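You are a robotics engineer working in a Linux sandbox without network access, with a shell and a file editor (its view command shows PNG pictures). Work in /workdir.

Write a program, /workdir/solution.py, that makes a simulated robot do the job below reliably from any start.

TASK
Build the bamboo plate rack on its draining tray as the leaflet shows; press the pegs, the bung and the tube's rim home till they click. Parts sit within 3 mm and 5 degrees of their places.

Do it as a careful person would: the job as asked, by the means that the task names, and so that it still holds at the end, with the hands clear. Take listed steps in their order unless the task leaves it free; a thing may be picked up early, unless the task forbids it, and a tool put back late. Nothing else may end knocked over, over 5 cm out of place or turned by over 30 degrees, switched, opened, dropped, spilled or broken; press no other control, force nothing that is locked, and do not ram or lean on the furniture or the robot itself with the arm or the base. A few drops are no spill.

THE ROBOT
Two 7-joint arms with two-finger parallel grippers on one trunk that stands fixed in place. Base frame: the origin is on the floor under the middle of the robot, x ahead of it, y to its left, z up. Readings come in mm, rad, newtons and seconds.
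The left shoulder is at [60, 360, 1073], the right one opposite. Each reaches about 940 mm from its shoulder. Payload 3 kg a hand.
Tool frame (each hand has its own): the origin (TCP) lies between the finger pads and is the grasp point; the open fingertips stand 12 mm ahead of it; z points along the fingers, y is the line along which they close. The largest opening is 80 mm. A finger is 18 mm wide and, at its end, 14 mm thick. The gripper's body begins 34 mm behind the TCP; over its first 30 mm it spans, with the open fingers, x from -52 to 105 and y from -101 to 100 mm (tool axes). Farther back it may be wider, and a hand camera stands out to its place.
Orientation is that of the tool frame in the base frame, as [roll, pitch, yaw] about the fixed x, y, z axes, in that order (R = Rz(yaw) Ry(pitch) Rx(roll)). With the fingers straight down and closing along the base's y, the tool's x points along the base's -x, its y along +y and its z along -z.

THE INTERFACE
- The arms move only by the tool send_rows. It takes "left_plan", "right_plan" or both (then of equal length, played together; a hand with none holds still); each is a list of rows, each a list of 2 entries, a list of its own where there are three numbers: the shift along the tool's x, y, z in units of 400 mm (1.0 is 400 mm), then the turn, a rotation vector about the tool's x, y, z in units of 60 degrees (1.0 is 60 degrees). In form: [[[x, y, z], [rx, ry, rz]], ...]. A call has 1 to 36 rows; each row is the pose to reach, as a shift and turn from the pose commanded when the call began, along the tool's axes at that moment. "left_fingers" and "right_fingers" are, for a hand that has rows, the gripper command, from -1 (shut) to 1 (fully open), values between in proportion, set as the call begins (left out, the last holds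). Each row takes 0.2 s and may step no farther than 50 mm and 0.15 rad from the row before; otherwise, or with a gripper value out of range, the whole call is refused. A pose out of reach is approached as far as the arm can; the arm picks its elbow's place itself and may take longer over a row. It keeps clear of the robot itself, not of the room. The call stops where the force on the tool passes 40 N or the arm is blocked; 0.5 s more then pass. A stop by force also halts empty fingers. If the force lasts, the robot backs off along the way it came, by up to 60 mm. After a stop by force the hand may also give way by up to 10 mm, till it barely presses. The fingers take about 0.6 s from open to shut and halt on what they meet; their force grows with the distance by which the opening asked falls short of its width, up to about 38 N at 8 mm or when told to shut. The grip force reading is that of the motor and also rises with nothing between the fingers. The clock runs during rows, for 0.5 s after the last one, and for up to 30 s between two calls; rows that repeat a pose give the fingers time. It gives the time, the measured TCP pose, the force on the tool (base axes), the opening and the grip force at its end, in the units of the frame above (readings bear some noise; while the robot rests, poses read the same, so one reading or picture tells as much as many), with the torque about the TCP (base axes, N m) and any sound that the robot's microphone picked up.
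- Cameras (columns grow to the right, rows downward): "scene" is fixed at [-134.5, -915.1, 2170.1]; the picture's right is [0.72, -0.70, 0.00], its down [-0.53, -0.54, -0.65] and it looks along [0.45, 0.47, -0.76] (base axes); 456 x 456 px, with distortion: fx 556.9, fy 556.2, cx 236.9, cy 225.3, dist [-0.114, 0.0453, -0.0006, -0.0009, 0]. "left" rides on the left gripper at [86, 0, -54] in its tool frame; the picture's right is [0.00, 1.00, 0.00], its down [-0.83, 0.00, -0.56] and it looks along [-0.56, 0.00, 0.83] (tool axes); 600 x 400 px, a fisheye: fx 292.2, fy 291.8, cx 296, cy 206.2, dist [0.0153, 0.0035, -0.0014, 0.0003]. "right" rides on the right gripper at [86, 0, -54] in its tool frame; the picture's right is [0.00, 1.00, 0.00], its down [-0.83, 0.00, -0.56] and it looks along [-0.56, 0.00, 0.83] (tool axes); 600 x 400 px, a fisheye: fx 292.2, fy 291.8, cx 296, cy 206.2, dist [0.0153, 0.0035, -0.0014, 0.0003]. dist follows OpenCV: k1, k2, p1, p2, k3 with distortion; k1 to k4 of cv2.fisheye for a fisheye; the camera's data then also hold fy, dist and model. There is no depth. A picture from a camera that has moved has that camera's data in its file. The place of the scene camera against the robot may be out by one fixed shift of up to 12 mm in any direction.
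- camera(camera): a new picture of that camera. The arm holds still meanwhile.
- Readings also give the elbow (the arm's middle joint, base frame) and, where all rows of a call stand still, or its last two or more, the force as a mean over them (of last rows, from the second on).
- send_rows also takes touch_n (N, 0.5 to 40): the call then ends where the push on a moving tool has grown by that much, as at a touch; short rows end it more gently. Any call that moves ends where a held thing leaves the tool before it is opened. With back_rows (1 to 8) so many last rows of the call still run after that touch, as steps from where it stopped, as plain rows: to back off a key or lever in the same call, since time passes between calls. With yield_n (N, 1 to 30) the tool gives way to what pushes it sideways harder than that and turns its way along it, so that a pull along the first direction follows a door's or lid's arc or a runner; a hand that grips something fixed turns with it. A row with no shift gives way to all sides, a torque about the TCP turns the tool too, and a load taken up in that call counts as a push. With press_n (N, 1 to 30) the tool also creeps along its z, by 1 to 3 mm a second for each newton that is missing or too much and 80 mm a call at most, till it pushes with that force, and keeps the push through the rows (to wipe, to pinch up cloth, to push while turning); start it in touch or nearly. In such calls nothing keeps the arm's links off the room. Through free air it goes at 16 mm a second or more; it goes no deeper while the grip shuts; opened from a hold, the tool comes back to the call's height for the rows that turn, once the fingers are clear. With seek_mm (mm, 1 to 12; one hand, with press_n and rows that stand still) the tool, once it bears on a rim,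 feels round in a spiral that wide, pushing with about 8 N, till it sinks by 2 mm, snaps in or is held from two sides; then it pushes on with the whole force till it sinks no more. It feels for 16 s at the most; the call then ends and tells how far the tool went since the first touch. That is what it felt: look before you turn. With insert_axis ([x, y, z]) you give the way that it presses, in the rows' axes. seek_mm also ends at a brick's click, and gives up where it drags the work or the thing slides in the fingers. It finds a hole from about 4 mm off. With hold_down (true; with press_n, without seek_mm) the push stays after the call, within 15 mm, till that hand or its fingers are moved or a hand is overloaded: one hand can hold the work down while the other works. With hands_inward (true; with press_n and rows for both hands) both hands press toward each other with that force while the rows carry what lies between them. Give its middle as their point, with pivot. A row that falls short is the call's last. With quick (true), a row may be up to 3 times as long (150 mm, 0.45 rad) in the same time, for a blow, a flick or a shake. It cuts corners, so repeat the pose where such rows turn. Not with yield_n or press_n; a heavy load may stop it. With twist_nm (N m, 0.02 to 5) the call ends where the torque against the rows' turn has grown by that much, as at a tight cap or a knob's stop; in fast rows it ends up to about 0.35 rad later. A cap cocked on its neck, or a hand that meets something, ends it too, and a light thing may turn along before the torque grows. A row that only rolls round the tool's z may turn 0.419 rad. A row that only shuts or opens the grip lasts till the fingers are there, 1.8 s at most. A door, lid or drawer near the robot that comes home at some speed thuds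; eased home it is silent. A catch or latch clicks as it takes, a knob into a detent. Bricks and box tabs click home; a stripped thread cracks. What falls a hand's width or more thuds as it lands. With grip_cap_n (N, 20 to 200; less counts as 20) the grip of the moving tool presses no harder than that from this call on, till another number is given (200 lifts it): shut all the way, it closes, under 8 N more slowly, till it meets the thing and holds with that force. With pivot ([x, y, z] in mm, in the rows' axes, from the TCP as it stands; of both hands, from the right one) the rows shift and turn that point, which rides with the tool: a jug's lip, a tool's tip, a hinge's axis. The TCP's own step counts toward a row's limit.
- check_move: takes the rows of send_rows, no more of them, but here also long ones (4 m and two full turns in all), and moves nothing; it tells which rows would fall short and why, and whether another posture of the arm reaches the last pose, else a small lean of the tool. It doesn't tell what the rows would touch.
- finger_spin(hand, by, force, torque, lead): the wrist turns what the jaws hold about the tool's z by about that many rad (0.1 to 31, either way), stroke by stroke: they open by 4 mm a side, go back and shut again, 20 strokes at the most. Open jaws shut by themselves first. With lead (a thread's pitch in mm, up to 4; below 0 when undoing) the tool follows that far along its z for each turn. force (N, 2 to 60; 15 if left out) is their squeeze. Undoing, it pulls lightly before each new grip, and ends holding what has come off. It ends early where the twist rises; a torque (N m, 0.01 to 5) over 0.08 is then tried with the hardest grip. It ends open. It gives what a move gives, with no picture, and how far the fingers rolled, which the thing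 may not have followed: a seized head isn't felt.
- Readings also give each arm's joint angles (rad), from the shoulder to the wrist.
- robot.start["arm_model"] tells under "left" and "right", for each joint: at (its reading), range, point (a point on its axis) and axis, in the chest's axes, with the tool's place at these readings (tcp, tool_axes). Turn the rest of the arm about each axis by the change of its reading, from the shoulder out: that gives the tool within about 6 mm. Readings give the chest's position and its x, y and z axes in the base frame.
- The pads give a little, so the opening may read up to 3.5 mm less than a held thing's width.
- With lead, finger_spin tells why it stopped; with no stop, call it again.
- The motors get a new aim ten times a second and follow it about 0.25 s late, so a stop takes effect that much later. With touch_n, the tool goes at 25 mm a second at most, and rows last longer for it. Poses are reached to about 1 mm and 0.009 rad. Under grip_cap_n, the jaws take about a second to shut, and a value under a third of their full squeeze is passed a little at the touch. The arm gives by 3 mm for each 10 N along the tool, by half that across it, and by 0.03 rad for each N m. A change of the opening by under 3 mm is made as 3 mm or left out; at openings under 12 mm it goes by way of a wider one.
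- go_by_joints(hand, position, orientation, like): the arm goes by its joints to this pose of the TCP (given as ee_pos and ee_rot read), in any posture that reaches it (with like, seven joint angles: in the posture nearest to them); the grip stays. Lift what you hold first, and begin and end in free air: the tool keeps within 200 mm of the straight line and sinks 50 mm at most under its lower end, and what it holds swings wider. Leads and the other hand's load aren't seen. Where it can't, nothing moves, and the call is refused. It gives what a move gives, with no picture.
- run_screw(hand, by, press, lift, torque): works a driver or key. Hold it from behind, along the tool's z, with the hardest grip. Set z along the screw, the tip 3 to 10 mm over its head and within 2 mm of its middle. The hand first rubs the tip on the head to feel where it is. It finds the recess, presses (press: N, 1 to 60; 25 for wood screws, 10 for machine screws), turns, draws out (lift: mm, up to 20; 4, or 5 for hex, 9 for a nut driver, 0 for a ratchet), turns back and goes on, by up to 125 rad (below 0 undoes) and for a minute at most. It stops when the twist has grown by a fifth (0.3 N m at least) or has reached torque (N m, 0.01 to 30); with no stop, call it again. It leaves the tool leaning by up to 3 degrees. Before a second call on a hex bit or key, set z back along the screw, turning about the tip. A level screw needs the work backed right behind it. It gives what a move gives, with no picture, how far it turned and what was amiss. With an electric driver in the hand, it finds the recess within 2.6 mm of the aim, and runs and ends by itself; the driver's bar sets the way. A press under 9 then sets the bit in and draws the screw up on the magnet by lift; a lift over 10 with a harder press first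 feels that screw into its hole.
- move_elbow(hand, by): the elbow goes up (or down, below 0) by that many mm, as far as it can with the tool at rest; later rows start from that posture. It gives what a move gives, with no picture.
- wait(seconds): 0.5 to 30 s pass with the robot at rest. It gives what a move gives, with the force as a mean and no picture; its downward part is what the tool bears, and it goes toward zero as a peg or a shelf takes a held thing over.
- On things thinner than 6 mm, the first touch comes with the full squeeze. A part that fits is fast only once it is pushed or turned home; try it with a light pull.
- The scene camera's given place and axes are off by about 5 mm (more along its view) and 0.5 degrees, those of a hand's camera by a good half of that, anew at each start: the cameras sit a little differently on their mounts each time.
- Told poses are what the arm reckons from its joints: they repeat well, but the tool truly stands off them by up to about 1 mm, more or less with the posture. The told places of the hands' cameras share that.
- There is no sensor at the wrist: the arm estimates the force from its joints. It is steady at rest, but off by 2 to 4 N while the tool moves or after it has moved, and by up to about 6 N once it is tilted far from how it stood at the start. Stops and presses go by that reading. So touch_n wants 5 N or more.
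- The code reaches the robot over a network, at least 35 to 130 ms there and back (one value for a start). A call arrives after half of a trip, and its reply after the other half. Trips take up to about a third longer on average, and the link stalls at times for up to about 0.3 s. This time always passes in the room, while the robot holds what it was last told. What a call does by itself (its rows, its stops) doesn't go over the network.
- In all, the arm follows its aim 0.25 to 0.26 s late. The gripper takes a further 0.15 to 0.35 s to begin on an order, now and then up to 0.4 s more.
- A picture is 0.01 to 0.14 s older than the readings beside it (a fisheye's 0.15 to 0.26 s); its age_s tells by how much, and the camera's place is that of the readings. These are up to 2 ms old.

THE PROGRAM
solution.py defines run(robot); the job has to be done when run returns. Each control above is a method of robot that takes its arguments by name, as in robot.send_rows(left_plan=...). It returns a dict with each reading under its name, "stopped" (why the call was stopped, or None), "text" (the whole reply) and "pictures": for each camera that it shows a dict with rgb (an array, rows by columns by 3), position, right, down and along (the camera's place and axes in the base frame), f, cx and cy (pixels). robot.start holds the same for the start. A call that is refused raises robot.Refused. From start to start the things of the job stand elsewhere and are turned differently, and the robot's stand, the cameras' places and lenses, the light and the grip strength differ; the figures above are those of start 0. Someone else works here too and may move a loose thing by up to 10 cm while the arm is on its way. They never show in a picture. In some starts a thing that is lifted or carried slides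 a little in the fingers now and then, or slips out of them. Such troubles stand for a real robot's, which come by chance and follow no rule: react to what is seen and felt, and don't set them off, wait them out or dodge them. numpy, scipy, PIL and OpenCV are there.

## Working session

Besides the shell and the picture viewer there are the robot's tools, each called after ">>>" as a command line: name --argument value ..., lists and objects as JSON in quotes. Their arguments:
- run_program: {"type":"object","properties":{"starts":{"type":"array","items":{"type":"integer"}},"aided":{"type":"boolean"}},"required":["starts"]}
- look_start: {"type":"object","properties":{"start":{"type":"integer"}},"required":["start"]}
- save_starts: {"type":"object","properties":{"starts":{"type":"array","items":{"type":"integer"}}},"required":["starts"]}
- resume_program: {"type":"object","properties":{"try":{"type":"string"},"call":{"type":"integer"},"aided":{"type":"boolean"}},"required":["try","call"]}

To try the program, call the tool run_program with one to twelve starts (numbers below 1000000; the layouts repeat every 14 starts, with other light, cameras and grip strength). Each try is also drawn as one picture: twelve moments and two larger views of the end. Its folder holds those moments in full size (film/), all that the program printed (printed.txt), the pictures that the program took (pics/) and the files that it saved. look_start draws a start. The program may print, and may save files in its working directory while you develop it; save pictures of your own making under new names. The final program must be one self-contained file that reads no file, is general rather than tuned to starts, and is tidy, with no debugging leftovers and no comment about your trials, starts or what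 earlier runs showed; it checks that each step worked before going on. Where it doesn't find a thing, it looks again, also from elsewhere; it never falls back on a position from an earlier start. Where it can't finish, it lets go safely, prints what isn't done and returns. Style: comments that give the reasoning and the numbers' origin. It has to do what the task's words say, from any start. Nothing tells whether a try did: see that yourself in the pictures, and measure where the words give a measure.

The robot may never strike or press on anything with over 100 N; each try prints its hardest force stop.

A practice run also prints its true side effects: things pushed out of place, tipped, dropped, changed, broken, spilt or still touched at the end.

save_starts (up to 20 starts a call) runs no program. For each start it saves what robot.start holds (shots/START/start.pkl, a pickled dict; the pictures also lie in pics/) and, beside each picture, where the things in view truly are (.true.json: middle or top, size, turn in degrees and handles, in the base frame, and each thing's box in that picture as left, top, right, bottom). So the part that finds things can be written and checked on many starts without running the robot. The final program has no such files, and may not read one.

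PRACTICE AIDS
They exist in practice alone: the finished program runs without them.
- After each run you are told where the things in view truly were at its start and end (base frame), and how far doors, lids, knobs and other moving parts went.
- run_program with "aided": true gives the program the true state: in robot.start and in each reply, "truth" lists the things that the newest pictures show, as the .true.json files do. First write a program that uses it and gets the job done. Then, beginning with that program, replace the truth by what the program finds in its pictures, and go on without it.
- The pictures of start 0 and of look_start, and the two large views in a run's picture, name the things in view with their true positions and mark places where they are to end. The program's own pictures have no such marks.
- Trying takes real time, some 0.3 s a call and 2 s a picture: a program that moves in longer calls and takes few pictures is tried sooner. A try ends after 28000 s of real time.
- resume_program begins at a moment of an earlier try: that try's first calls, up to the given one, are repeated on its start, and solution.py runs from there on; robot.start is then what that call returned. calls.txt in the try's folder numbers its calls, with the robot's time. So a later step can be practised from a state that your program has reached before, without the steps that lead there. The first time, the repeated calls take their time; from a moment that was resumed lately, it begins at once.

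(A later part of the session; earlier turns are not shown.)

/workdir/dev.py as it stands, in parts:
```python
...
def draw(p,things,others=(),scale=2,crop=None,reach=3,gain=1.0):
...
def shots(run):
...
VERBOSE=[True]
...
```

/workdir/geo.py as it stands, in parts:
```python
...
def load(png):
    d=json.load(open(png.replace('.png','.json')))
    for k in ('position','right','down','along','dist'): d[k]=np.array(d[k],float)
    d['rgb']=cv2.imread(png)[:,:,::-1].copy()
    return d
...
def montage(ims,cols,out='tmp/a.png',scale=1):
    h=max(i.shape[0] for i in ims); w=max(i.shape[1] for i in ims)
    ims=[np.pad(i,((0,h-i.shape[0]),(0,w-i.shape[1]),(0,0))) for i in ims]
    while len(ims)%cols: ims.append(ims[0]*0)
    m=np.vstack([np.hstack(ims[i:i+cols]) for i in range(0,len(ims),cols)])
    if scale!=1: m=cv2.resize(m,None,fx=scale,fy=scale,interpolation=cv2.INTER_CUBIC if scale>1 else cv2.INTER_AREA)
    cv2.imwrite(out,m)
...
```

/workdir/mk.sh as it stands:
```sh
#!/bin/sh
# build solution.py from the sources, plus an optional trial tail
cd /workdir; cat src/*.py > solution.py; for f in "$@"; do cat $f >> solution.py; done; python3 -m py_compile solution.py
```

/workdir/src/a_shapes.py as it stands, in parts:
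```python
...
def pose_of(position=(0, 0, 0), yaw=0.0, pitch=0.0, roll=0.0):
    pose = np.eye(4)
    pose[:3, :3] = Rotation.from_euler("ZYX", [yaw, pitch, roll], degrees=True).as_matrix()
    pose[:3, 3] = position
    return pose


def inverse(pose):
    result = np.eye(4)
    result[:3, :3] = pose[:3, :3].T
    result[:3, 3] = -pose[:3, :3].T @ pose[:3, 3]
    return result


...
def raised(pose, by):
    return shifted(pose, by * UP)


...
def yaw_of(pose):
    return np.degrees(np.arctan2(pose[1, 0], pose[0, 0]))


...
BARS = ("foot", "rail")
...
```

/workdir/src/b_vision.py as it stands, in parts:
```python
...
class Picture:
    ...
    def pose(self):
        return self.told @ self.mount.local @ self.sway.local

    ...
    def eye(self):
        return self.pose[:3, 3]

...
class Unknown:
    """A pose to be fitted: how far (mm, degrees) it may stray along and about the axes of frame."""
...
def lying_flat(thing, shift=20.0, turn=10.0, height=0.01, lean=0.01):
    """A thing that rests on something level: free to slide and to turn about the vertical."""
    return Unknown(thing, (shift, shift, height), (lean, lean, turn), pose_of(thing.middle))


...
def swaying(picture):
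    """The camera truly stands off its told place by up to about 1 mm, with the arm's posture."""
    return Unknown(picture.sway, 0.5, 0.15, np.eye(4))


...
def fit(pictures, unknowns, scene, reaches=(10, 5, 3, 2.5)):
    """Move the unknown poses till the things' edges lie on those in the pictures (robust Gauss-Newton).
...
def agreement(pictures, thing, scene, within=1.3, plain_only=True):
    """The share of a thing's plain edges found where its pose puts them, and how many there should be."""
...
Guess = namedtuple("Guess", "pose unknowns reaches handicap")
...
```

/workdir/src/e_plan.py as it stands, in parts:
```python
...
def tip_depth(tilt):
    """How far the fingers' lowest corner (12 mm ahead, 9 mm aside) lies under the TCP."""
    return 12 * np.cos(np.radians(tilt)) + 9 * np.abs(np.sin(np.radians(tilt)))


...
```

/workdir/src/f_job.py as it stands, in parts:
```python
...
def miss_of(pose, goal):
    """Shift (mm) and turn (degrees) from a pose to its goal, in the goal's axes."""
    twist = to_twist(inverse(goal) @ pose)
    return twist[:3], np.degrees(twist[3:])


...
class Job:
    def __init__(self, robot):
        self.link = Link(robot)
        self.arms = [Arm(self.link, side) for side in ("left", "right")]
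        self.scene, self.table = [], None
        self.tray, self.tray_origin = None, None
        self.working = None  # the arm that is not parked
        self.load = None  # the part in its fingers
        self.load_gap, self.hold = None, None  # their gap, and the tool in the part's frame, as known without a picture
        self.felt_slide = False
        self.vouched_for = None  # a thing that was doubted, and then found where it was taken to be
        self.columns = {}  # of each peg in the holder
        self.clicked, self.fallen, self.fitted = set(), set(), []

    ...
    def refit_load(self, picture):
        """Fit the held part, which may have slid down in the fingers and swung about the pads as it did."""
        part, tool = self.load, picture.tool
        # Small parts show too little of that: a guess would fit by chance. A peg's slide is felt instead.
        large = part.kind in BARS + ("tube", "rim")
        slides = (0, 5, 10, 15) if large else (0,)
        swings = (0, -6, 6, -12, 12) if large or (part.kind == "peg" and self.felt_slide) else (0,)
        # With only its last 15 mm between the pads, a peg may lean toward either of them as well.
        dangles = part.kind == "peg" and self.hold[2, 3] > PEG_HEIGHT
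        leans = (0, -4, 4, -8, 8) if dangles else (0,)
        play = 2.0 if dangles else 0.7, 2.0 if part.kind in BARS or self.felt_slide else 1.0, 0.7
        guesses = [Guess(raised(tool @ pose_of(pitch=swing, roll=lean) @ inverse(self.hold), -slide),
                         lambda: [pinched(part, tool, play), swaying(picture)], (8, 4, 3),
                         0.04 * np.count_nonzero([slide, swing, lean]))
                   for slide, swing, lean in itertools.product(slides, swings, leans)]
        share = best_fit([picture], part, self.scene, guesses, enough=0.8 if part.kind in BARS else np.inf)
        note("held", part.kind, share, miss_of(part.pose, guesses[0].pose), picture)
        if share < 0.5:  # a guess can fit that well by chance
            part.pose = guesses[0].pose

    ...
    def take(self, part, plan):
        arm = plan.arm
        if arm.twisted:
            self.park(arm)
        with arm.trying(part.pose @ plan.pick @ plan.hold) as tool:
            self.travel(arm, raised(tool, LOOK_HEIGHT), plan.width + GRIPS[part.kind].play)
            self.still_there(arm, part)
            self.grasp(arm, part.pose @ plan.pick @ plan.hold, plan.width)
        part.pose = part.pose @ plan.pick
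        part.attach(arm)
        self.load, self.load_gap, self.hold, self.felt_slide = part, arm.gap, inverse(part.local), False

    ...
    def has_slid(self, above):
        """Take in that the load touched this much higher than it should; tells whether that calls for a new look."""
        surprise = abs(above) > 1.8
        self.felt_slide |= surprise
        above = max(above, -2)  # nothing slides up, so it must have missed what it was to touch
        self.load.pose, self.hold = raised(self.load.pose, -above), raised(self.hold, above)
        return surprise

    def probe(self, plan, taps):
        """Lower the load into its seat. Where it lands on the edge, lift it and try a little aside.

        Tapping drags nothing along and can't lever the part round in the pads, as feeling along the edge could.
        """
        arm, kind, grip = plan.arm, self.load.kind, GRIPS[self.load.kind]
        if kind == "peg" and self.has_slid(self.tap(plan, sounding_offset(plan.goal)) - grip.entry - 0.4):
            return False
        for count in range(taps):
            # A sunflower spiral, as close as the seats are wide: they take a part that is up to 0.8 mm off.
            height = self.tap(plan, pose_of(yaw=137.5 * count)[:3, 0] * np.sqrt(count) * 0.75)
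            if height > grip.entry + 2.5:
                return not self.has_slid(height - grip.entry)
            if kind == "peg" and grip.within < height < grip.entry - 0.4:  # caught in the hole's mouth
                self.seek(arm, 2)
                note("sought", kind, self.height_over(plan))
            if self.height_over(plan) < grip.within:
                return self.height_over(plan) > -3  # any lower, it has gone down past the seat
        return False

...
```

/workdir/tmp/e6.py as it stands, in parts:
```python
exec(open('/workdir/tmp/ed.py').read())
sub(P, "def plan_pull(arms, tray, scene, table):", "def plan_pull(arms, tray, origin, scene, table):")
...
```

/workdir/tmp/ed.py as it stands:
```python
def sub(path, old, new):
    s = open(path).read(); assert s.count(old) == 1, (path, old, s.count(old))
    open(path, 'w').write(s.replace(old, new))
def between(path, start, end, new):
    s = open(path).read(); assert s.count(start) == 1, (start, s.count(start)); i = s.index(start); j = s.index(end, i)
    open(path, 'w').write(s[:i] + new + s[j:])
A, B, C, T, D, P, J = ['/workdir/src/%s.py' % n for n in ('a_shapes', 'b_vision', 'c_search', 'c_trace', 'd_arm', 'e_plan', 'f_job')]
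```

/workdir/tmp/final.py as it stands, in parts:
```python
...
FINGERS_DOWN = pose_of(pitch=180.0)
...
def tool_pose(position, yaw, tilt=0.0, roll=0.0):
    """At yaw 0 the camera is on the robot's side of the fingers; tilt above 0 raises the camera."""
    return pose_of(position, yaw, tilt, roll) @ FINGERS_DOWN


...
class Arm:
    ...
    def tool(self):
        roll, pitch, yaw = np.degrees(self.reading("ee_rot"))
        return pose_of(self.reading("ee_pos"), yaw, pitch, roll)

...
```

```bash
cd /workdir && cat > tmp/e1.py <<'EOF'
exec(open('/workdir/tmp/ed.py').read())
sub(J,'''        self.felt_slide = False
''','''        self.slid = 0.0  # how far the load has been felt to slide down since the grasp
''')
sub(J,'''self.load, self.load_gap, self.hold, self.felt_slide = part, arm.gap, inverse(part.local), False''','''self.load, self.load_gap, self.hold, self.slid = part, arm.gap, inverse(part.local), 0.0''')
between(J,'''        large = part.kind in BARS + ("tube", "rim")''','''        guesses = [Guess(raised(tool @''','''        large, slid = part.kind in BARS + ("tube", "rim"), abs(self.slid) > 1.8
        slides = (0, 5, 10, 15) if large else (0,)
        swings = (0, -6, 6, -12, 12) if large or (part.kind == "peg" and slid) else (0,)
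        # With less than 15 mm of it left between the pads, a peg may lean toward either of them as well.
        dangles = part.kind == "peg" and self.slid > 15
        leans = (0, -4, 4, -8, 8) if dangles else (0,)
        play = 2.0 if dangles else 0.7, 2.0 if part.kind in BARS or slid else 1.0, 0.7
''')
between(J,'''        surprise = abs(above) > 1.8''','''    def probe(''','''        slide = max(above, -2 - max(self.slid, 0))  # nothing slides up, so it must have missed what it was to touch
        self.load.pose, self.hold = raised(self.load.pose, -slide), raised(self.hold, slide)
        self.slid += slide
        return abs(above) > 1.8

''')
EOF
python3 tmp/e1.py && grep -n felt_slide src/*.py; cat > tmp/t_a.py <<'EOF'
from dev import *
import types
ims=[]; VERBOSE[0]=False
for a in sys.argv[1:]:
    run,n,slid=a.split(':'); p=[p for p in shots(run) if p.number==int(n) and p.what=='held'][0]
    part=[t for t in p.scene if t.held][0]; p.sway.local=np.eye(4)
    hold=inverse(part.pose)@p.tool; tilt=round(np.degrees(np.arccos(-hold[2,2]))/7)*7; tilt={21:20,28:27,35:34}.get(tilt,tilt)
    hold=tool_pose((0,0,50+tip_depth(tilt)+float(slid)),yaw_of(hold@FINGERS_DOWN),tilt)
    job=types.SimpleNamespace(load=part,scene=p.scene,hold=hold,slid=float(slid))
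    Job.refit_load(job,p); print(a,tilt,miss_of(part.pose,p.tool@inverse(hold)),agreement([p],part,p.scene)[0].round(2),end=' ')
    u=[swaying(p), Unknown(part,(2,2,0.3),1.0,pose_of(part.pose[:3,3])),lying_flat(p.scene[0],1,.5)]; fit([p],u,p.scene,(8,4,3,2.5)); print(agreement([p],part,p.scene)[0].round(2))
    im=draw(p,[part],p.scene,scale=2.4,gain=1.3)[130:560,540:890].copy()
    cv2.putText(im,f'{run[9:]} {n}',(5,22),0,0.7,(0,0,255),2); ims.append(im)
montage(ims,4)
EOF
./py tmp/t_a.py 045_start70:227:22.5 045_start70:234:22.5 045_start70:262:22.5 045_start67:270:22 032_start26:500:21.4 045_start66:280:11.3 026_start2:360:10.7 027_start5:333:9.7
```

```text
045_start70:227:22.5 20 (array([-1.72, -6.02,  0.15]), array([-4.8 ,  1.91, -2.02])) 0.96 0.96
045_start70:234:22.5 20 (array([-2.57, -6.49, -0.54]), array([-4.82,  2.74, -2.12])) 0.9 0.9
045_start70:262:22.5 20 (array([-8.92, -0.6 , -0.49]), array([-0.  ,  6.73, -1.01])) 0.62 0.71
045_start67:270:22 20 (array([0.33, 0.08, 0.14]), array([ 0.43,  0.22, -0.15])) 0.89 0.9
032_start26:500:21.4 20 (array([ 1.83, -0.05,  0.43]), array([ 0.16, -1.25,  0.15])) 0.88 0.83
045_start66:280:11.3 20 (array([ 0.86,  0.35, -0.88]), array([ 0.13,  0.18, -0.  ])) 0.86 0.89
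026_start2:360:10.7 27 (array([ 0.72, -2.21, -0.71]), array([-0.25, -0.12, -0.  ])) 0.77 0.81
027_start5:333:9.7 20 (array([-0.94, -1.58, -0.8 ]), array([-0.03,  0.87,  0.  ])) 0.91 0.96
```

View /workdir/tmp/a.png

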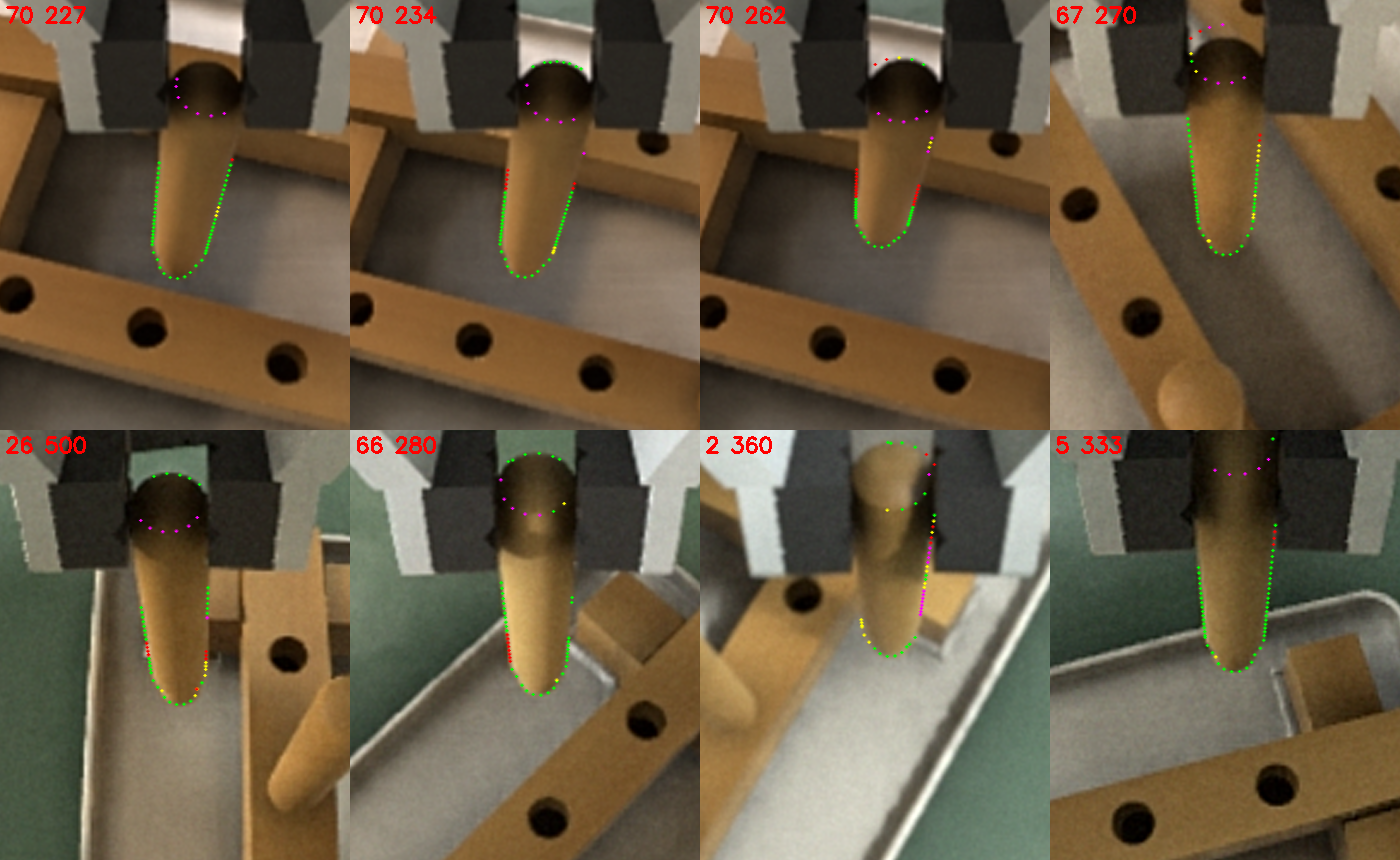

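```bash
cd /workdir && ./mk.sh tmp/log.py && wc -l solution.py src/*.py && cat src/f_job.py
```

```text
  2420 solution.py
   375 src/a_shapes.py
   307 src/b_vision.py
   172 src/c_search.py
   170 src/c_trace.py
   197 src/d_arm.py
   426 src/e_plan.py
   718 src/f_job.py
  4785 total


# ----------------------------------------------------------------------------
# The job.
# ----------------------------------------------------------------------------

COUNTS = {"tube": 1, "holder": 1, "rail": 2, "foot": 2, "bung": 1, "rim": 1, "sieve": 1}
PRESSED = ("bung", "peg", "rim")
HEADROOM = 18.0  # over all things on a way; a part may slide some 10 mm down in the fingers
SAGS = {"peg": 10.0}  # more room yet under a peg, which can slide 23 mm and still hang by its top
MOST_MOVES, MOST_TROUBLES = 16, 6  # for one part; righting it alone may take four moves


def note(*words):
    pass


def miss_of(pose, goal):
    """Shift (mm) and turn (degrees) from a pose to its goal, in the goal's axes."""
    twist = to_twist(inverse(goal) @ pose)
    return twist[:3], np.degrees(twist[3:])


def strays_by(part, seat):
    """How far a part's edges lie from where they would in the seat, whichever way round it fits."""
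    return np.abs(distance_to(seat, part.points) - distance_to(part, part.points)).max()


def approach_height(kind):
    return GRIPS[kind].entry + HEADROOM + SAGS.get(kind, 0) + 6


def sounding_offset(seat):
    """A peg first comes down on the rail's top, beside its hole, which tells how far it reaches."""
    return 6 * seat.parent.pose[:3, 1] * (seat.kind == "peg")


class Job:
    def __init__(self, robot):
        self.link = Link(robot)
        self.arms = [Arm(self.link, side) for side in ("left", "right")]
        self.scene, self.table = [], None
        self.tray, self.tray_origin = None, None
        self.working = None  # the arm that is not parked
        self.load = None  # the part in its fingers
        self.load_gap, self.hold = None, None  # their gap, and the tool in the part's frame, as known without a picture
        self.slid = 0.0  # how far the load has been felt to slide down since the grasp
        self.vouched_for = None  # a thing that was doubted, and then found where it was taken to be
        self.columns = {}  # of each peg in the holder
        self.clicked, self.fallen, self.fitted = set(), set(), []

    def all_but(self, *things):
        return [thing for thing in self.scene if not set(things) & set(thing.lineage())]

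    # -- moving about ---------------------------------------------------------

    def room_on(self, arm, way):
        """The least room that the hand and its load have at each of these poses."""
        way, things = np.array(way), self.all_but(self.load)
        world = apply_all(way, hand_points(round(arm.gap)))
        if self.load:
            lowest = raised(way @ self.load.local, -SAGS.get(self.load.kind, 0))
            world = np.hstack([world, apply_all(lowest, self.load.shape.points[::4])])
        return np.min([clearance(world, 0, things), clearance(arm.posture(way)[3], WRIST_RADIUS, things),
                       world[..., 2].min(axis=1) - TABLE_Z], axis=0)

    def cleared(self, arm, way):
        """The poses, kept within reach and raised where they would pass too near to anything."""
        for _ in range(30):
            way = [arm.within_reach(tool) for tool in way]
            lack = HEADROOM - self.room_on(arm, way)
            if lack.max() <= 0:
                break
            lifts = ndimage.maximum_filter1d(np.where(lack > 0, lack + 5, 0), 3)
            way = [raised(tool, lift) for tool, lift in zip(way, lifts)]
        return way

    def carrying_way(self, arm, start, goal):
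        """A load goes low, round tall things rather than over them, and well inside the table's edge."""
        low, ways = min(start[2, 3], goal[2, 3]), []
        aside = unit(np.cross(UP, (goal - start)[:3, 3]))
        for bulge in (0, -70, 70, -140, 140, -220, 220):
            way = [start] + arm.line(start, goal, step=20 / (1 + abs(bulge) / 250))
            way = [raised(shifted(tool, bulge * np.sin(angle) * aside), (low - tool[2, 3]) * (0 < angle < np.pi))
                   for tool, angle in zip(way, np.linspace(0, np.pi, len(way)))]
            way = np.array(self.cleared(arm, way))
            way[:, 2, 3] = ndimage.grey_closing(way[:, 2, 3], 7, mode="nearest")  # no short dips
            middles = (way @ self.load.local @ pose_of(self.load.shape.middle))[:, :3, 3]
            risks = 50 + way[:, 2, 3] - low + 5 * np.maximum(70 - inside(self.table, middles), 0)
            ways.append((np.linalg.norm(np.diff(middles[:, :2], axis=0), axis=1) @ risks[1:], list(way)))
            if risks.max() < 90 and not bulge:
                break
        return min(ways, key=lambda entry: entry[0])[1]

    def engage(self, arm):
        """One hand works at a time."""
        if self.working not in (None, arm):
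            self.park(self.working)
        self.working = arm

    def travel(self, arm, goal, opening=None):
        """Up, across and down."""
        self.engage(arm)
        start = arm.aim
        if self.load:
            # The first stretch is slow and straight up, out of whatever the part stands in.
            lifted = raised(start, np.clip(HEADROOM - self.room_on(arm, [start])[0], 0, HEADROOM))
            way = arm.line(start, lifted, 6) + arm.through([lifted] + self.carrying_way(arm, lifted, goal) + [goal], 24)
        else:
            stops = [start, goal]
            # Turning a tilted hand sweeps the wrist past its straight posture, where the joints run to their ends.
            if abs(arm.angles(goal)[0] - arm.angles(start)[0]) > 45:
                stops[1:1] = [tool_pose(tool[:3, 3], arm.angles(tool)[0]) for tool in stops]
            way = [start] + arm.through(stops, 40)
            if np.linalg.norm((goal - start)[:2, 3]) > 60:  # over everything, wherever it may have been moved to
                way = [raised(tool, max(TABLE_Z + 150 - tool[2, 3], 0)) for tool in way]
            way = self.cleared(arm, way)
            way = arm.line(start, way[0], 25) + arm.through(way, 45) + arm.line(way[-1], goal, 25)
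        self.go(arm, way, opening=opening, settle=2)

    def feel(self, arm, way, **options):
        """A move that may end early, at a touch; tells why it did."""
        stopped = arm.follow(way, **options)
        if self.load and arm.gap < self.load_gap - 5:
            part, self.load = self.load, None
            part.attach(None)
            part.pose = rested(part.kind, part.pose)
            note("SLIPPED", part.kind, part.middle)
            raise Trouble(f"the {part.kind} slipped out of the fingers")
        return stopped

    def go(self, arm, way, **options):
        """A move that has to arrive."""
        stopped = self.feel(arm, way, **options)
        shift, turn = miss_of(arm.tool, way[-1])
        if stopped:
            raise Trouble(stopped)
        if np.linalg.norm(shift) > 6 or np.linalg.norm(turn) > 3:
            arm.fell_short = True
            raise Trouble("the arm fell short of its way")

    def seek(self, arm, width):
        """Bear down lightly and feel round in a spiral this wide, till the tool sinks."""
        self.feel(arm, [arm.aim], settle=3, seek_mm=width, press_n=8, insert_axis=list(-arm.tool[2, :3]))

    def rise(self, arm, by, step=23):
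        self.feel(arm, arm.line(arm.aim, raised(arm.aim, by), step), settle=2)

    def park(self, arm):
        """High over the table's end: clear of the other arm, and far enough out not to fold over the shoulder."""
        spot = tool_pose((660, arm.sign * 500, 990), 0)
        if arm.twisted:  # it may be unable to turn the hand, so it goes there as it is
            self.engage(arm)
            self.rise(arm, (spot - arm.aim)[2, 3])
            self.feel(arm, arm.line(arm.aim, shifted(arm.aim, (spot - arm.aim)[:3, 3])))
            arm.untwist(spot)
        else:
            self.travel(arm, spot)
        self.working = None

    # -- looking --------------------------------------------------------------

    def overview(self, shift, close_up):
        """Pictures of the whole table from above and, with close_up, of its middle from three sides."""
        views = [(720, 470, 1010, -180, 34), (720, 260, 1010, -180, 34), (690, 50, 1010, -180, 34)]
        views += [(720, 40, 880, yaw, 0) for yaw in (-180, -90, 0)] * close_up
        pictures = []
        for arm, (x, y, z, yaw, tilt) in itertools.product(self.arms, views):
            view = tool_pose((x + shift[0], arm.sign * (y + shift[1]), z), arm.sign * yaw, tilt)
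            self.travel(arm, self.cleared(arm, [view])[0], FULL_OPENING)
            pictures.append(arm.picture())
        return pictures

    def survey(self):
        """Find everything and calibrate the cameras; if something is missing, look again from elsewhere."""
        for arm in self.arms:
            self.park(arm)
        for shift in ((0, 0), (-70, 70), (30, -50)):
            missing = self.take_stock(self.overview(shift, close_up=True))
            if not missing:
                return
            self.scene = []
        raise Trouble(f"the {missing} is nowhere to be seen")

    def take_stock(self, pictures):
        """Build the scene from the pictures; returns the kind of the first thing that they don't show."""
        self.tray = Thing("tray", np.eye(4))
        self.scene = [self.tray]
        if not search(pictures, self.tray, self.scene, candidates=2):
            return "tray"
        self.calibrate(pictures, (10, 6, 4, 3))
        self.table = find_table(pictures)
        self.scene += filter(None, [find_leaflet(pictures)])
        for kind, count in COUNTS.items():
            for _ in range(count):
                thing = Thing(kind, np.eye(4))
                self.scene.append(thing)
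                for index, at in enumerate(HOLDER_HOLES if kind == "holder" else []):
                    self.scene.append(Thing("peg", pose_of((*at, PEG_IN_HOLDER)), parent=thing))
                    self.columns[self.scene[-1]] = index // 2
                if not search(pictures, thing, self.scene, self.table):
                    return kind
        self.calibrate(pictures, (4, 3, 2.5))
        self.tray_origin = self.tray.middle
        note("surveyed", "all", pictures[-1])
        return None

    def calibrate(self, pictures, reaches):
        things = [lying_flat(thing) for thing in self.scene if thing.parent is None and thing.kind != "leaflet"]
        mounts = [Unknown(arm.mount, (3, 3, 5), 0.4, np.eye(4)) for arm in self.arms]
        fit(pictures, things + mounts + [swaying(picture) for picture in pictures], self.scene, reaches)

    def refit(self, pictures, thing):
        """Fit a thing at rest, with all that sits in it, to near pictures; tells whether it is there.

        It is first taken to be where it was: a wide search can lock on to shading in a poorly seen direction.
        """
        before = thing.pose
        guesses = [Guess(before, lambda: [lying_flat(thing, 1.5, 0.7)], (9, 5, 3), 0),
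                   Guess(before, lambda: [lying_flat(thing, 10, 10)], (24, 12, 6, 3), 0.1)]
        # A thing that lies against another shows poorly, so less will do once a look from all sides has vouched for it.
        least = 0.25 if thing is self.vouched_for else 0.5
        there = best_fit(pictures, thing, self.scene, guesses, enough=0.8, within=2.0) >= least
        if not there:
            thing.pose = before
        note("refit", thing.kind, there, miss_of(thing.pose, before), pictures[-1])
        return there

    def still_there(self, arm, thing):
        """A near look before a grasp, at the thing and at those that the hand might run into."""
        picture, expected, base = arm.picture(), thing.middle, thing.lineage()[-1]
        if not self.refit([picture], base) or np.linalg.norm(thing.middle - expected) > 6:
            raise Trouble(f"the {base.kind} is not where it was", base)
        for other in self.all_but(base, self.tray, self.vouched_for):
            if other.kind in BARS + ("tube", "holder") and is_gone(picture, other, self.scene):
                raise Trouble(f"the {other.kind} is not where it was", other)

    def look_round(self, centre):
        """Four pictures of a place, with the camera looking straight down from 260 mm and from four sides."""
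        arm = self.working if self.working and abs(centre[1]) < 150 else self.arms[int(centre[1] < 0)]
        pictures = []
        for dx, dy in ((10, 0), (-70, 120), (-160, 0), (-70, -120)):
            spot = (centre[0] + dx, centre[1] + dy, TABLE_Z + 170)
            view = tool_pose(spot, arm.heading(spot) + 180, 34)  # tilted in the arm's plane, or the arm would twist
            self.travel(arm, self.cleared(arm, [view])[0], FULL_OPENING)
            pictures.append(arm.picture())
            note("round", "view", pictures[-1])
        return pictures

    def find_in(self, pictures, thing, centre):
        if thing.kind not in GRIPS:
            return search(pictures, thing, self.scene, self.table)
        place = Thing(thing.kind, thing.pose, parent=thing.parent)
        if not locate(pictures, thing, self.scene, self.table, centre):
            return False
        if thing.parent and strays_by(thing, place) < 2.5:
            thing.pose = place.pose
        else:
            thing.attach(None)
        return True

    def find_again(self, thing):
        """Find a thing anew, and whatever near it may have been knocked; failing that, search the whole table."""
        centre = expected = thing.middle
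        for last_try in (False, True):
            pictures = self.look_round(centre)
            near = [other for other in self.all_but(thing) if other.parent is None and other.kind != "leaflet"
                    and distance_to(other, centre) < 80]
            lost = [other for other in near if not self.refit(pictures, other)] + [thing]
            # The largest first, or a foot might be taken for a part of a rail. Till then the rest explain nothing.
            lost.sort(key=lambda other: -other.shape.radius)
            scene, found = self.scene, set()
            for index, other in enumerate(lost):
                self.scene = [entry for entry in scene if not set(lost[index + 1:]) & set(entry.lineage())]
                if self.find_in(pictures, other, centre):
                    found.add(other)
            self.scene = scene
            note("found", thing.kind, [(other.kind, other in found) for other in lost], thing.middle, thing.pose[2, :3], pictures[-1])
            if thing in found:
                self.vouched_for = thing if np.linalg.norm(thing.middle - expected) < 4 else None
                return
            if last_try:
                raise Trouble(f"the {thing.kind} is nowhere to be seen")
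            pictures = self.overview((0, 0), close_up=False)
            if thing.kind in GRIPS:
                _, pose = Trace(pictures, thing.kind, self.all_but(thing), self.table, AREA).take_best()
< truncated lines 297-439 >
        clear = raised(arm.aim, max(above[2, 3] - arm.aim[2, 3], 0))
        if not self.feel(arm, arm.line(arm.aim, clear, 4) + arm.line(clear, above, 4), settle=1, touch_n=12):
            arm.aim = arm.tool  # what the joints' friction has left undone is added to the next rows
            self.feel(arm, arm.line(above, raised(above, -entry - 7), step=1.1), touch_n=7)
        note("tap", self.load.kind, self.height_over(plan), offset[:2], (self.load.pose - release_pose(plan.goal) @ plan.put)[:2, 3])
        return self.height_over(plan)

    def has_slid(self, above):
        """Take in that the load touched this much higher than it should; tells whether that calls for a new look."""
        slide = max(above, -2 - max(self.slid, 0))  # nothing slides up, so it must have missed what it was to touch
        self.load.pose, self.hold = raised(self.load.pose, -slide), raised(self.hold, slide)
        self.slid += slide
        return abs(above) > 1.8

    def probe(self, plan, taps):
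        """Lower the load into its seat. Where it lands on the edge, lift it and try a little aside.

        Tapping drags nothing along and can't lever the part round in the pads, as feeling along the edge could.
        """
        arm, kind, grip = plan.arm, self.load.kind, GRIPS[self.load.kind]
        if kind == "peg" and self.has_slid(self.tap(plan, sounding_offset(plan.goal)) - grip.entry - 0.4):
            return False
        for count in range(taps):
            # A sunflower spiral, as close as the seats are wide: they take a part that is up to 0.8 mm off.
            height = self.tap(plan, pose_of(yaw=137.5 * count)[:3, 0] * np.sqrt(count) * 0.75)
            if height > grip.entry + 2.5:
                return not self.has_slid(height - grip.entry)
            if kind == "peg" and grip.within < height < grip.entry - 0.4:  # caught in the hole's mouth
                self.seek(arm, 2)
                note("sought", kind, self.height_over(plan))
            if self.height_over(plan) < grip.within:
                return self.height_over(plan) > -3  # any lower, it has gone down past the seat
        return False

    def insert(self, plan):
        for taps in (6, 8, 10, 16):
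            if (self.take_aim(plan) and self.probe(plan, taps)) or self.link.clicks:  # once it clicks, it is fast
                return
            self.rise(plan.arm, GRIPS[self.load.kind].entry + 10 - self.height_over(plan), step=6)
        raise Trouble(f"the {self.load.kind} does not go in")

    def press(self, arm, part, home, forces):
        """Press a part down, no harder than it takes; tells whether it is home, as it is with the tool at that pose."""
        for force in forces:
            # The arm gives by 0.3 mm a newton, and the stop comes a quarter of a second late.
            depth = max((arm.tool - home)[2, 3], 0) + 0.6 * force + 3
            self.feel(arm, arm.line(arm.aim, raised(arm.aim, -depth), step=1.2), touch_n=force)
            height = (arm.tool - home)[2, 3]
            note("pressed", part.kind, force, height, self.link.clicks)
            if self.link.clicks and part.kind in PRESSED:
                self.clicked.add(part)
                return True
            # Only bung and rim are sure to click: a peg stays silent in a hole that is not its own.
            if part.kind not in ("bung", "rim") and -4 < height < 2.5:
                return True
        return False

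    def push(self, part, seat, forces, offsets=(0,)):
        """Press on the top of a part that lies in its seat, with the fingertips; tells whether it is home."""
        opening = 46.0 * (part.kind == "rim")  # which is pressed on its ring
        arm, home = plan_push(self.arms, seat, offsets, opening, self.all_but(part))
        if not arm:
            raise Trouble(f"there is no room to press the {part.kind} down")
        self.travel(arm, raised(home, 25), opening)
        is_home = self.press(arm, part, home, forces)
        if part.kind in BARS and not is_home:  # an end that has stayed on an edge is rubbed about till it drops in
            self.seek(arm, 4)
            note("sought", part.kind, (arm.tool - home)[2, 3])
            is_home = self.press(arm, part, home, forces)
        self.rise(arm, LOOK_HEIGHT)
        return is_home

    def feels_seated(self, part, seat):
        """Touch both ends of a bar: one that has stayed on a bracket, or out of its notch, stands 5 mm high or more."""
        tops = {"foot": (62, 15), "rail": (90, 54, 18)}.get(part.kind)  # clear of notches and holes
        return not tops or all(self.push(part, seat, (8,), sign * np.array(tops)) for sign in (-1, 1))

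    def drag(self, part):
        """Draw a part that no hand can take into the open, with the shut fingers pressing on it."""
        arm, tool, shift = plan_drag(self.arms, part, self.all_but(part), self.table)
        note("drag", part.kind, arm and (arm.side, arm.angles(tool), tool[:3, 3], shift))
        if not arm:
            raise Trouble(f"no hand can take the {part.kind}")
        self.travel(arm, raised(tool, 25), 0)
        self.feel(arm, arm.line(arm.aim, raised(tool, -10), step=1.2), touch_n=6)
        pressed = raised(arm.aim, -2.5)  # the arm gives, which makes some 10 N
        self.feel(arm, arm.through([arm.aim, pressed, shifted(pressed, shift)], 4), touch_n=30)
        part.pose = shifted(part.pose, (arm.tool - pressed)[:3, 3] * [1, 1, 0])

    def pull_tray(self):
        """Slide the tray nearer by its wall, if it stands too far off."""
        arm, hold, shift = plan_pull(self.arms, self.tray, self.tray_origin, self.scene, self.table)
        if not arm:
            return
        note("pull", arm.side, shift, hold[:3, 3])
        self.travel(arm, raised(self.tray.pose @ hold, LOOK_HEIGHT), WALL_OPENING)
        self.still_there(arm, self.tray)
        self.grasp(arm, self.tray.pose @ hold, WALL_WIDTH)
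        self.feel(arm, arm.line(arm.aim, shifted(arm.aim, shift), step=4), touch_n=15)
        self.tray.pose = shifted(self.tray.pose, (arm.tool - self.tray.pose @ hold)[:3, 3] * [1, 1, 0])
        arm.set_fingers(WALL_OPENING)
        self.rise(arm, LOOK_HEIGHT)
        self.still_there(arm, self.tray)

    def empty_hand(self):
        """Set aside what the hand holds, and lift the hand clear."""
        arm = self.load.parent if self.load else self.working
        if arm and arm.twisted:
            self.park(arm)
        elif arm and not self.load:
            self.rise(arm, LOOK_HEIGHT)
        if self.load:
            plan = plan_aside(self.arms, self.load, self.all_but(self.load), self.table)
            if not plan.arm:
                raise Trouble(f"there is no room to put the {self.load.kind} down")
            self.set_down(plan)

    # -- the leaflet's steps --------------------------------------------------

    def put_in(self, plan):
        """Put the load into its seat, press it home where it has to click, and make sure of that."""
        arm, part = plan.arm, self.load
        self.link.clicks = 0
        self.insert(plan)
        # Pegs click at 15 N, bung and rim mostly at 24. Harder than that a part would slide up in the fingers.
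        is_home = part.kind in PRESSED and self.press(arm, part, self.tool_for(plan, 0), (15, 24))
        self.let_go(plan)
        if part.kind == "sieve":  # it can hardly be seen in the socket
            is_home = self.push(part, part, (10,))
        elif part.kind in PRESSED:
            is_home = is_home or self.push(part, part, (24, 36))
        else:
            is_home = self.looks_seated(arm, part) and self.feels_seated(part, part)
        may_stay_silent = part.kind == "rim" and part.parent in self.fallen
        if not is_home and not may_stay_silent:
            raise Trouble(f"the {part.kind} does not sit right")

    def sort_out(self, doubtful, seat):
        """Empty the hand and find out where a thing is; tells whether it turns out to be in the seat."""
        self.empty_hand()
        may_be_in_socket = doubtful.kind == seat.kind == "sieve" and strays_by(doubtful, seat) < 40
        if may_be_in_socket and self.push(doubtful, seat, (10,)):
            doubtful.pose = seat.pose
        else:
            self.find_again(doubtful)
        if doubtful.kind != seat.kind or seat.kind in PRESSED:
            return False
        seated = strays_by(doubtful, seat) < 2.5 and self.feels_seated(doubtful, seat)
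        doubtful.attach(seat.parent if seated else None)
        return seated

    def install(self, seat, parts):
        """Bring one of the parts to the seat, and return it. After any trouble: empty the hand, look, start afresh.

        A seat that rides on nothing stands for any free place on the table.
        """
        troubles, part, doubtful = 0, None, None
        for arm in self.arms:
            arm.failures = []
        for _ in range(MOST_MOVES):
            try:
                if doubtful and self.sort_out(doubtful, seat):
                    return doubtful
                doubtful = None
                if seat.kind in BARS + ("bung",):  # once pegs stand, no hand gets at the tray's wall
                    self.pull_tray()
                plans = {part: plan_step(self.arms, part, seat, self.scene, self.table) for part in parts}
                part = min(plans, key=lambda part: plans[part].cost)
                plan, parts = plans[part], [part]
                if not plan.arm:
                    doubtful = part
                    self.drag(part)
                    continue
                note("plan", part.kind, plan.arm.side, plan.cost, plan.arm.angles(part.pose @ plan.pick @ plan.hold),
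                     plan.arm.angles(plan.goal.pose @ plan.put @ plan.hold), plan.hold[:3, 3], plan.goal.middle, plan.goal.pose[2, :3], plan.goal.parent is not None)
                if turns_to_go(part.kind, part.pose):
                    self.fallen.add(part)
                    doubtful = part  # once turned and set down, it may roll or tip
                self.take(part, plan)
                if plan.goal.parent:
                    with plan.arm.trying(self.tool_for(plan, 0)):
                        self.put_in(plan)
                    return part
                self.set_down(plan)
                if not seat.parent:
                    return part
            except Trouble as trouble:
                note("TROUBLE", trouble)
                troubles += 1
                if troubles > MOST_TROUBLES:
                    raise
                doubtful = trouble.thing or doubtful or part or self.tray
        raise Trouble(f"the {seat.kind} can't be brought to its place")

    def loose(self, kind):
        return [thing for thing in self.all_but(self.tray) if thing.kind == kind]

    def mount(self, kind, base, yaw=0.0):
        """Fill all seats of this kind on the base; returns the parts."""
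        parts = []
        for local in SEATS[kind]:
            parts.append(self.install(Thing(kind, base.pose @ local @ pose_of(yaw=yaw), parent=base), self.loose(kind)))
            self.fitted.append(kind)
        return parts

    def fill(self, rail):
        """Press five pegs home. A peg clicks in one hole only and slides through freely in the others.

        The holder keeps them in the order of the holes, but neither it nor the rail shows from which end.
        So a peg that stays silent is moved on, and each click or silence tells more about the order.
        """
        seats = [Thing("peg", rail.pose @ local, parent=rail) for local in SEATS["peg"]]
        orders, silent, stray = [seats, seats[::-1]], set(), None
        free = sorted(seats, key=lambda seat: -np.linalg.norm(seat.middle - self.arms[1].shoulder))
        while free:
            pairs = [(seat, peg) for seat in free for peg in ([stray] if stray else self.loose("peg"))
                     if (seat, peg) not in silent]
            pairs = [(seat, peg) for seat, peg in pairs
                     if any(order[self.columns[peg]] is seat for order in orders)] or pairs
            if not pairs:
                raise Trouble("a peg clicks in none of the free holes")
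            seat = pairs[0][0]
            peg = self.install(seat, [peg for other, peg in pairs if other is seat])
            clicked = peg in self.clicked
            note("PEG", self.columns[peg], seats.index(seat), clicked)
            orders = [order for order in orders if (order[self.columns[peg]] is seat) == clicked]
            stray = None if clicked else peg
            if clicked:
                free.remove(seat)
                self.fitted.append("peg")
            else:
                silent.add((seat, peg))

    def set_up_tube(self):
        """The tube, then its rim. The tube's ends look alike, but the rim clicks on one of them only.

        So if the tube has fallen over and the rim stays silent, both come off again and the tube is turned round.
        """
        for _ in range(3):
            tube, = self.mount("tube", self.tray)
            rim, = self.mount("rim", tube, yaw_of(self.tray.pose) - yaw_of(tube.pose))  # with its bar along the tray
            if rim in self.clicked:
                return
            del self.fitted[-2:]
            self.install(Thing("rim", np.eye(4)), [rim])
            tube.attach(None)
            tube.pose = tube.pose @ end_over_end("tube")
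        raise Trouble("the rim clicks on neither end of the tube")

    def build(self):
        """The leaflet's steps, in their order."""
        self.mount("bung", self.tray)
        self.mount("foot", self.tray)
        for rail in self.mount("rail", self.tray):
            self.fill(rail)
        self.mount("sieve", self.tray)
        self.set_up_tube()

    def withdraw(self):
        """Leave both hands empty and clear of the work."""
        for _ in range(3):
            with contextlib.suppress(Trouble):
                self.empty_hand()
                break
        if self.load:  # with no place to put it, it is lowered on to whatever lies under it
            arm, self.load = self.load.parent, None
            arm.follow(arm.line(arm.aim, raised(arm.aim, TABLE_Z - arm.aim[2, 3]), step=2), touch_n=6)
            arm.set_fingers(min(arm.gap + 10, FULL_OPENING))
            self.rise(arm, LOOK_HEIGHT)
        if self.working:
            self.park(self.working)


def run(robot):
    job = Job(robot)
    try:
        job.survey()
        job.build()
    except Exception as trouble:  # whatever has gone wrong, the hands still have to be emptied
        note(__import__("traceback").format_exc())
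        missing = Counter(COUNTS, peg=len(HOLDER_HOLES)) - Counter(job.fitted + ["holder"])
        print(f"Not finished: {trouble}.")
        print("Still to be fitted:", ", ".join(f"{count} x {kind}" for kind, count in missing.items()))
    else:
        print("The rack is built.")
    try:
        job.withdraw()
    except Trouble as trouble:
        print("The hands could not be moved clear:", trouble)
```

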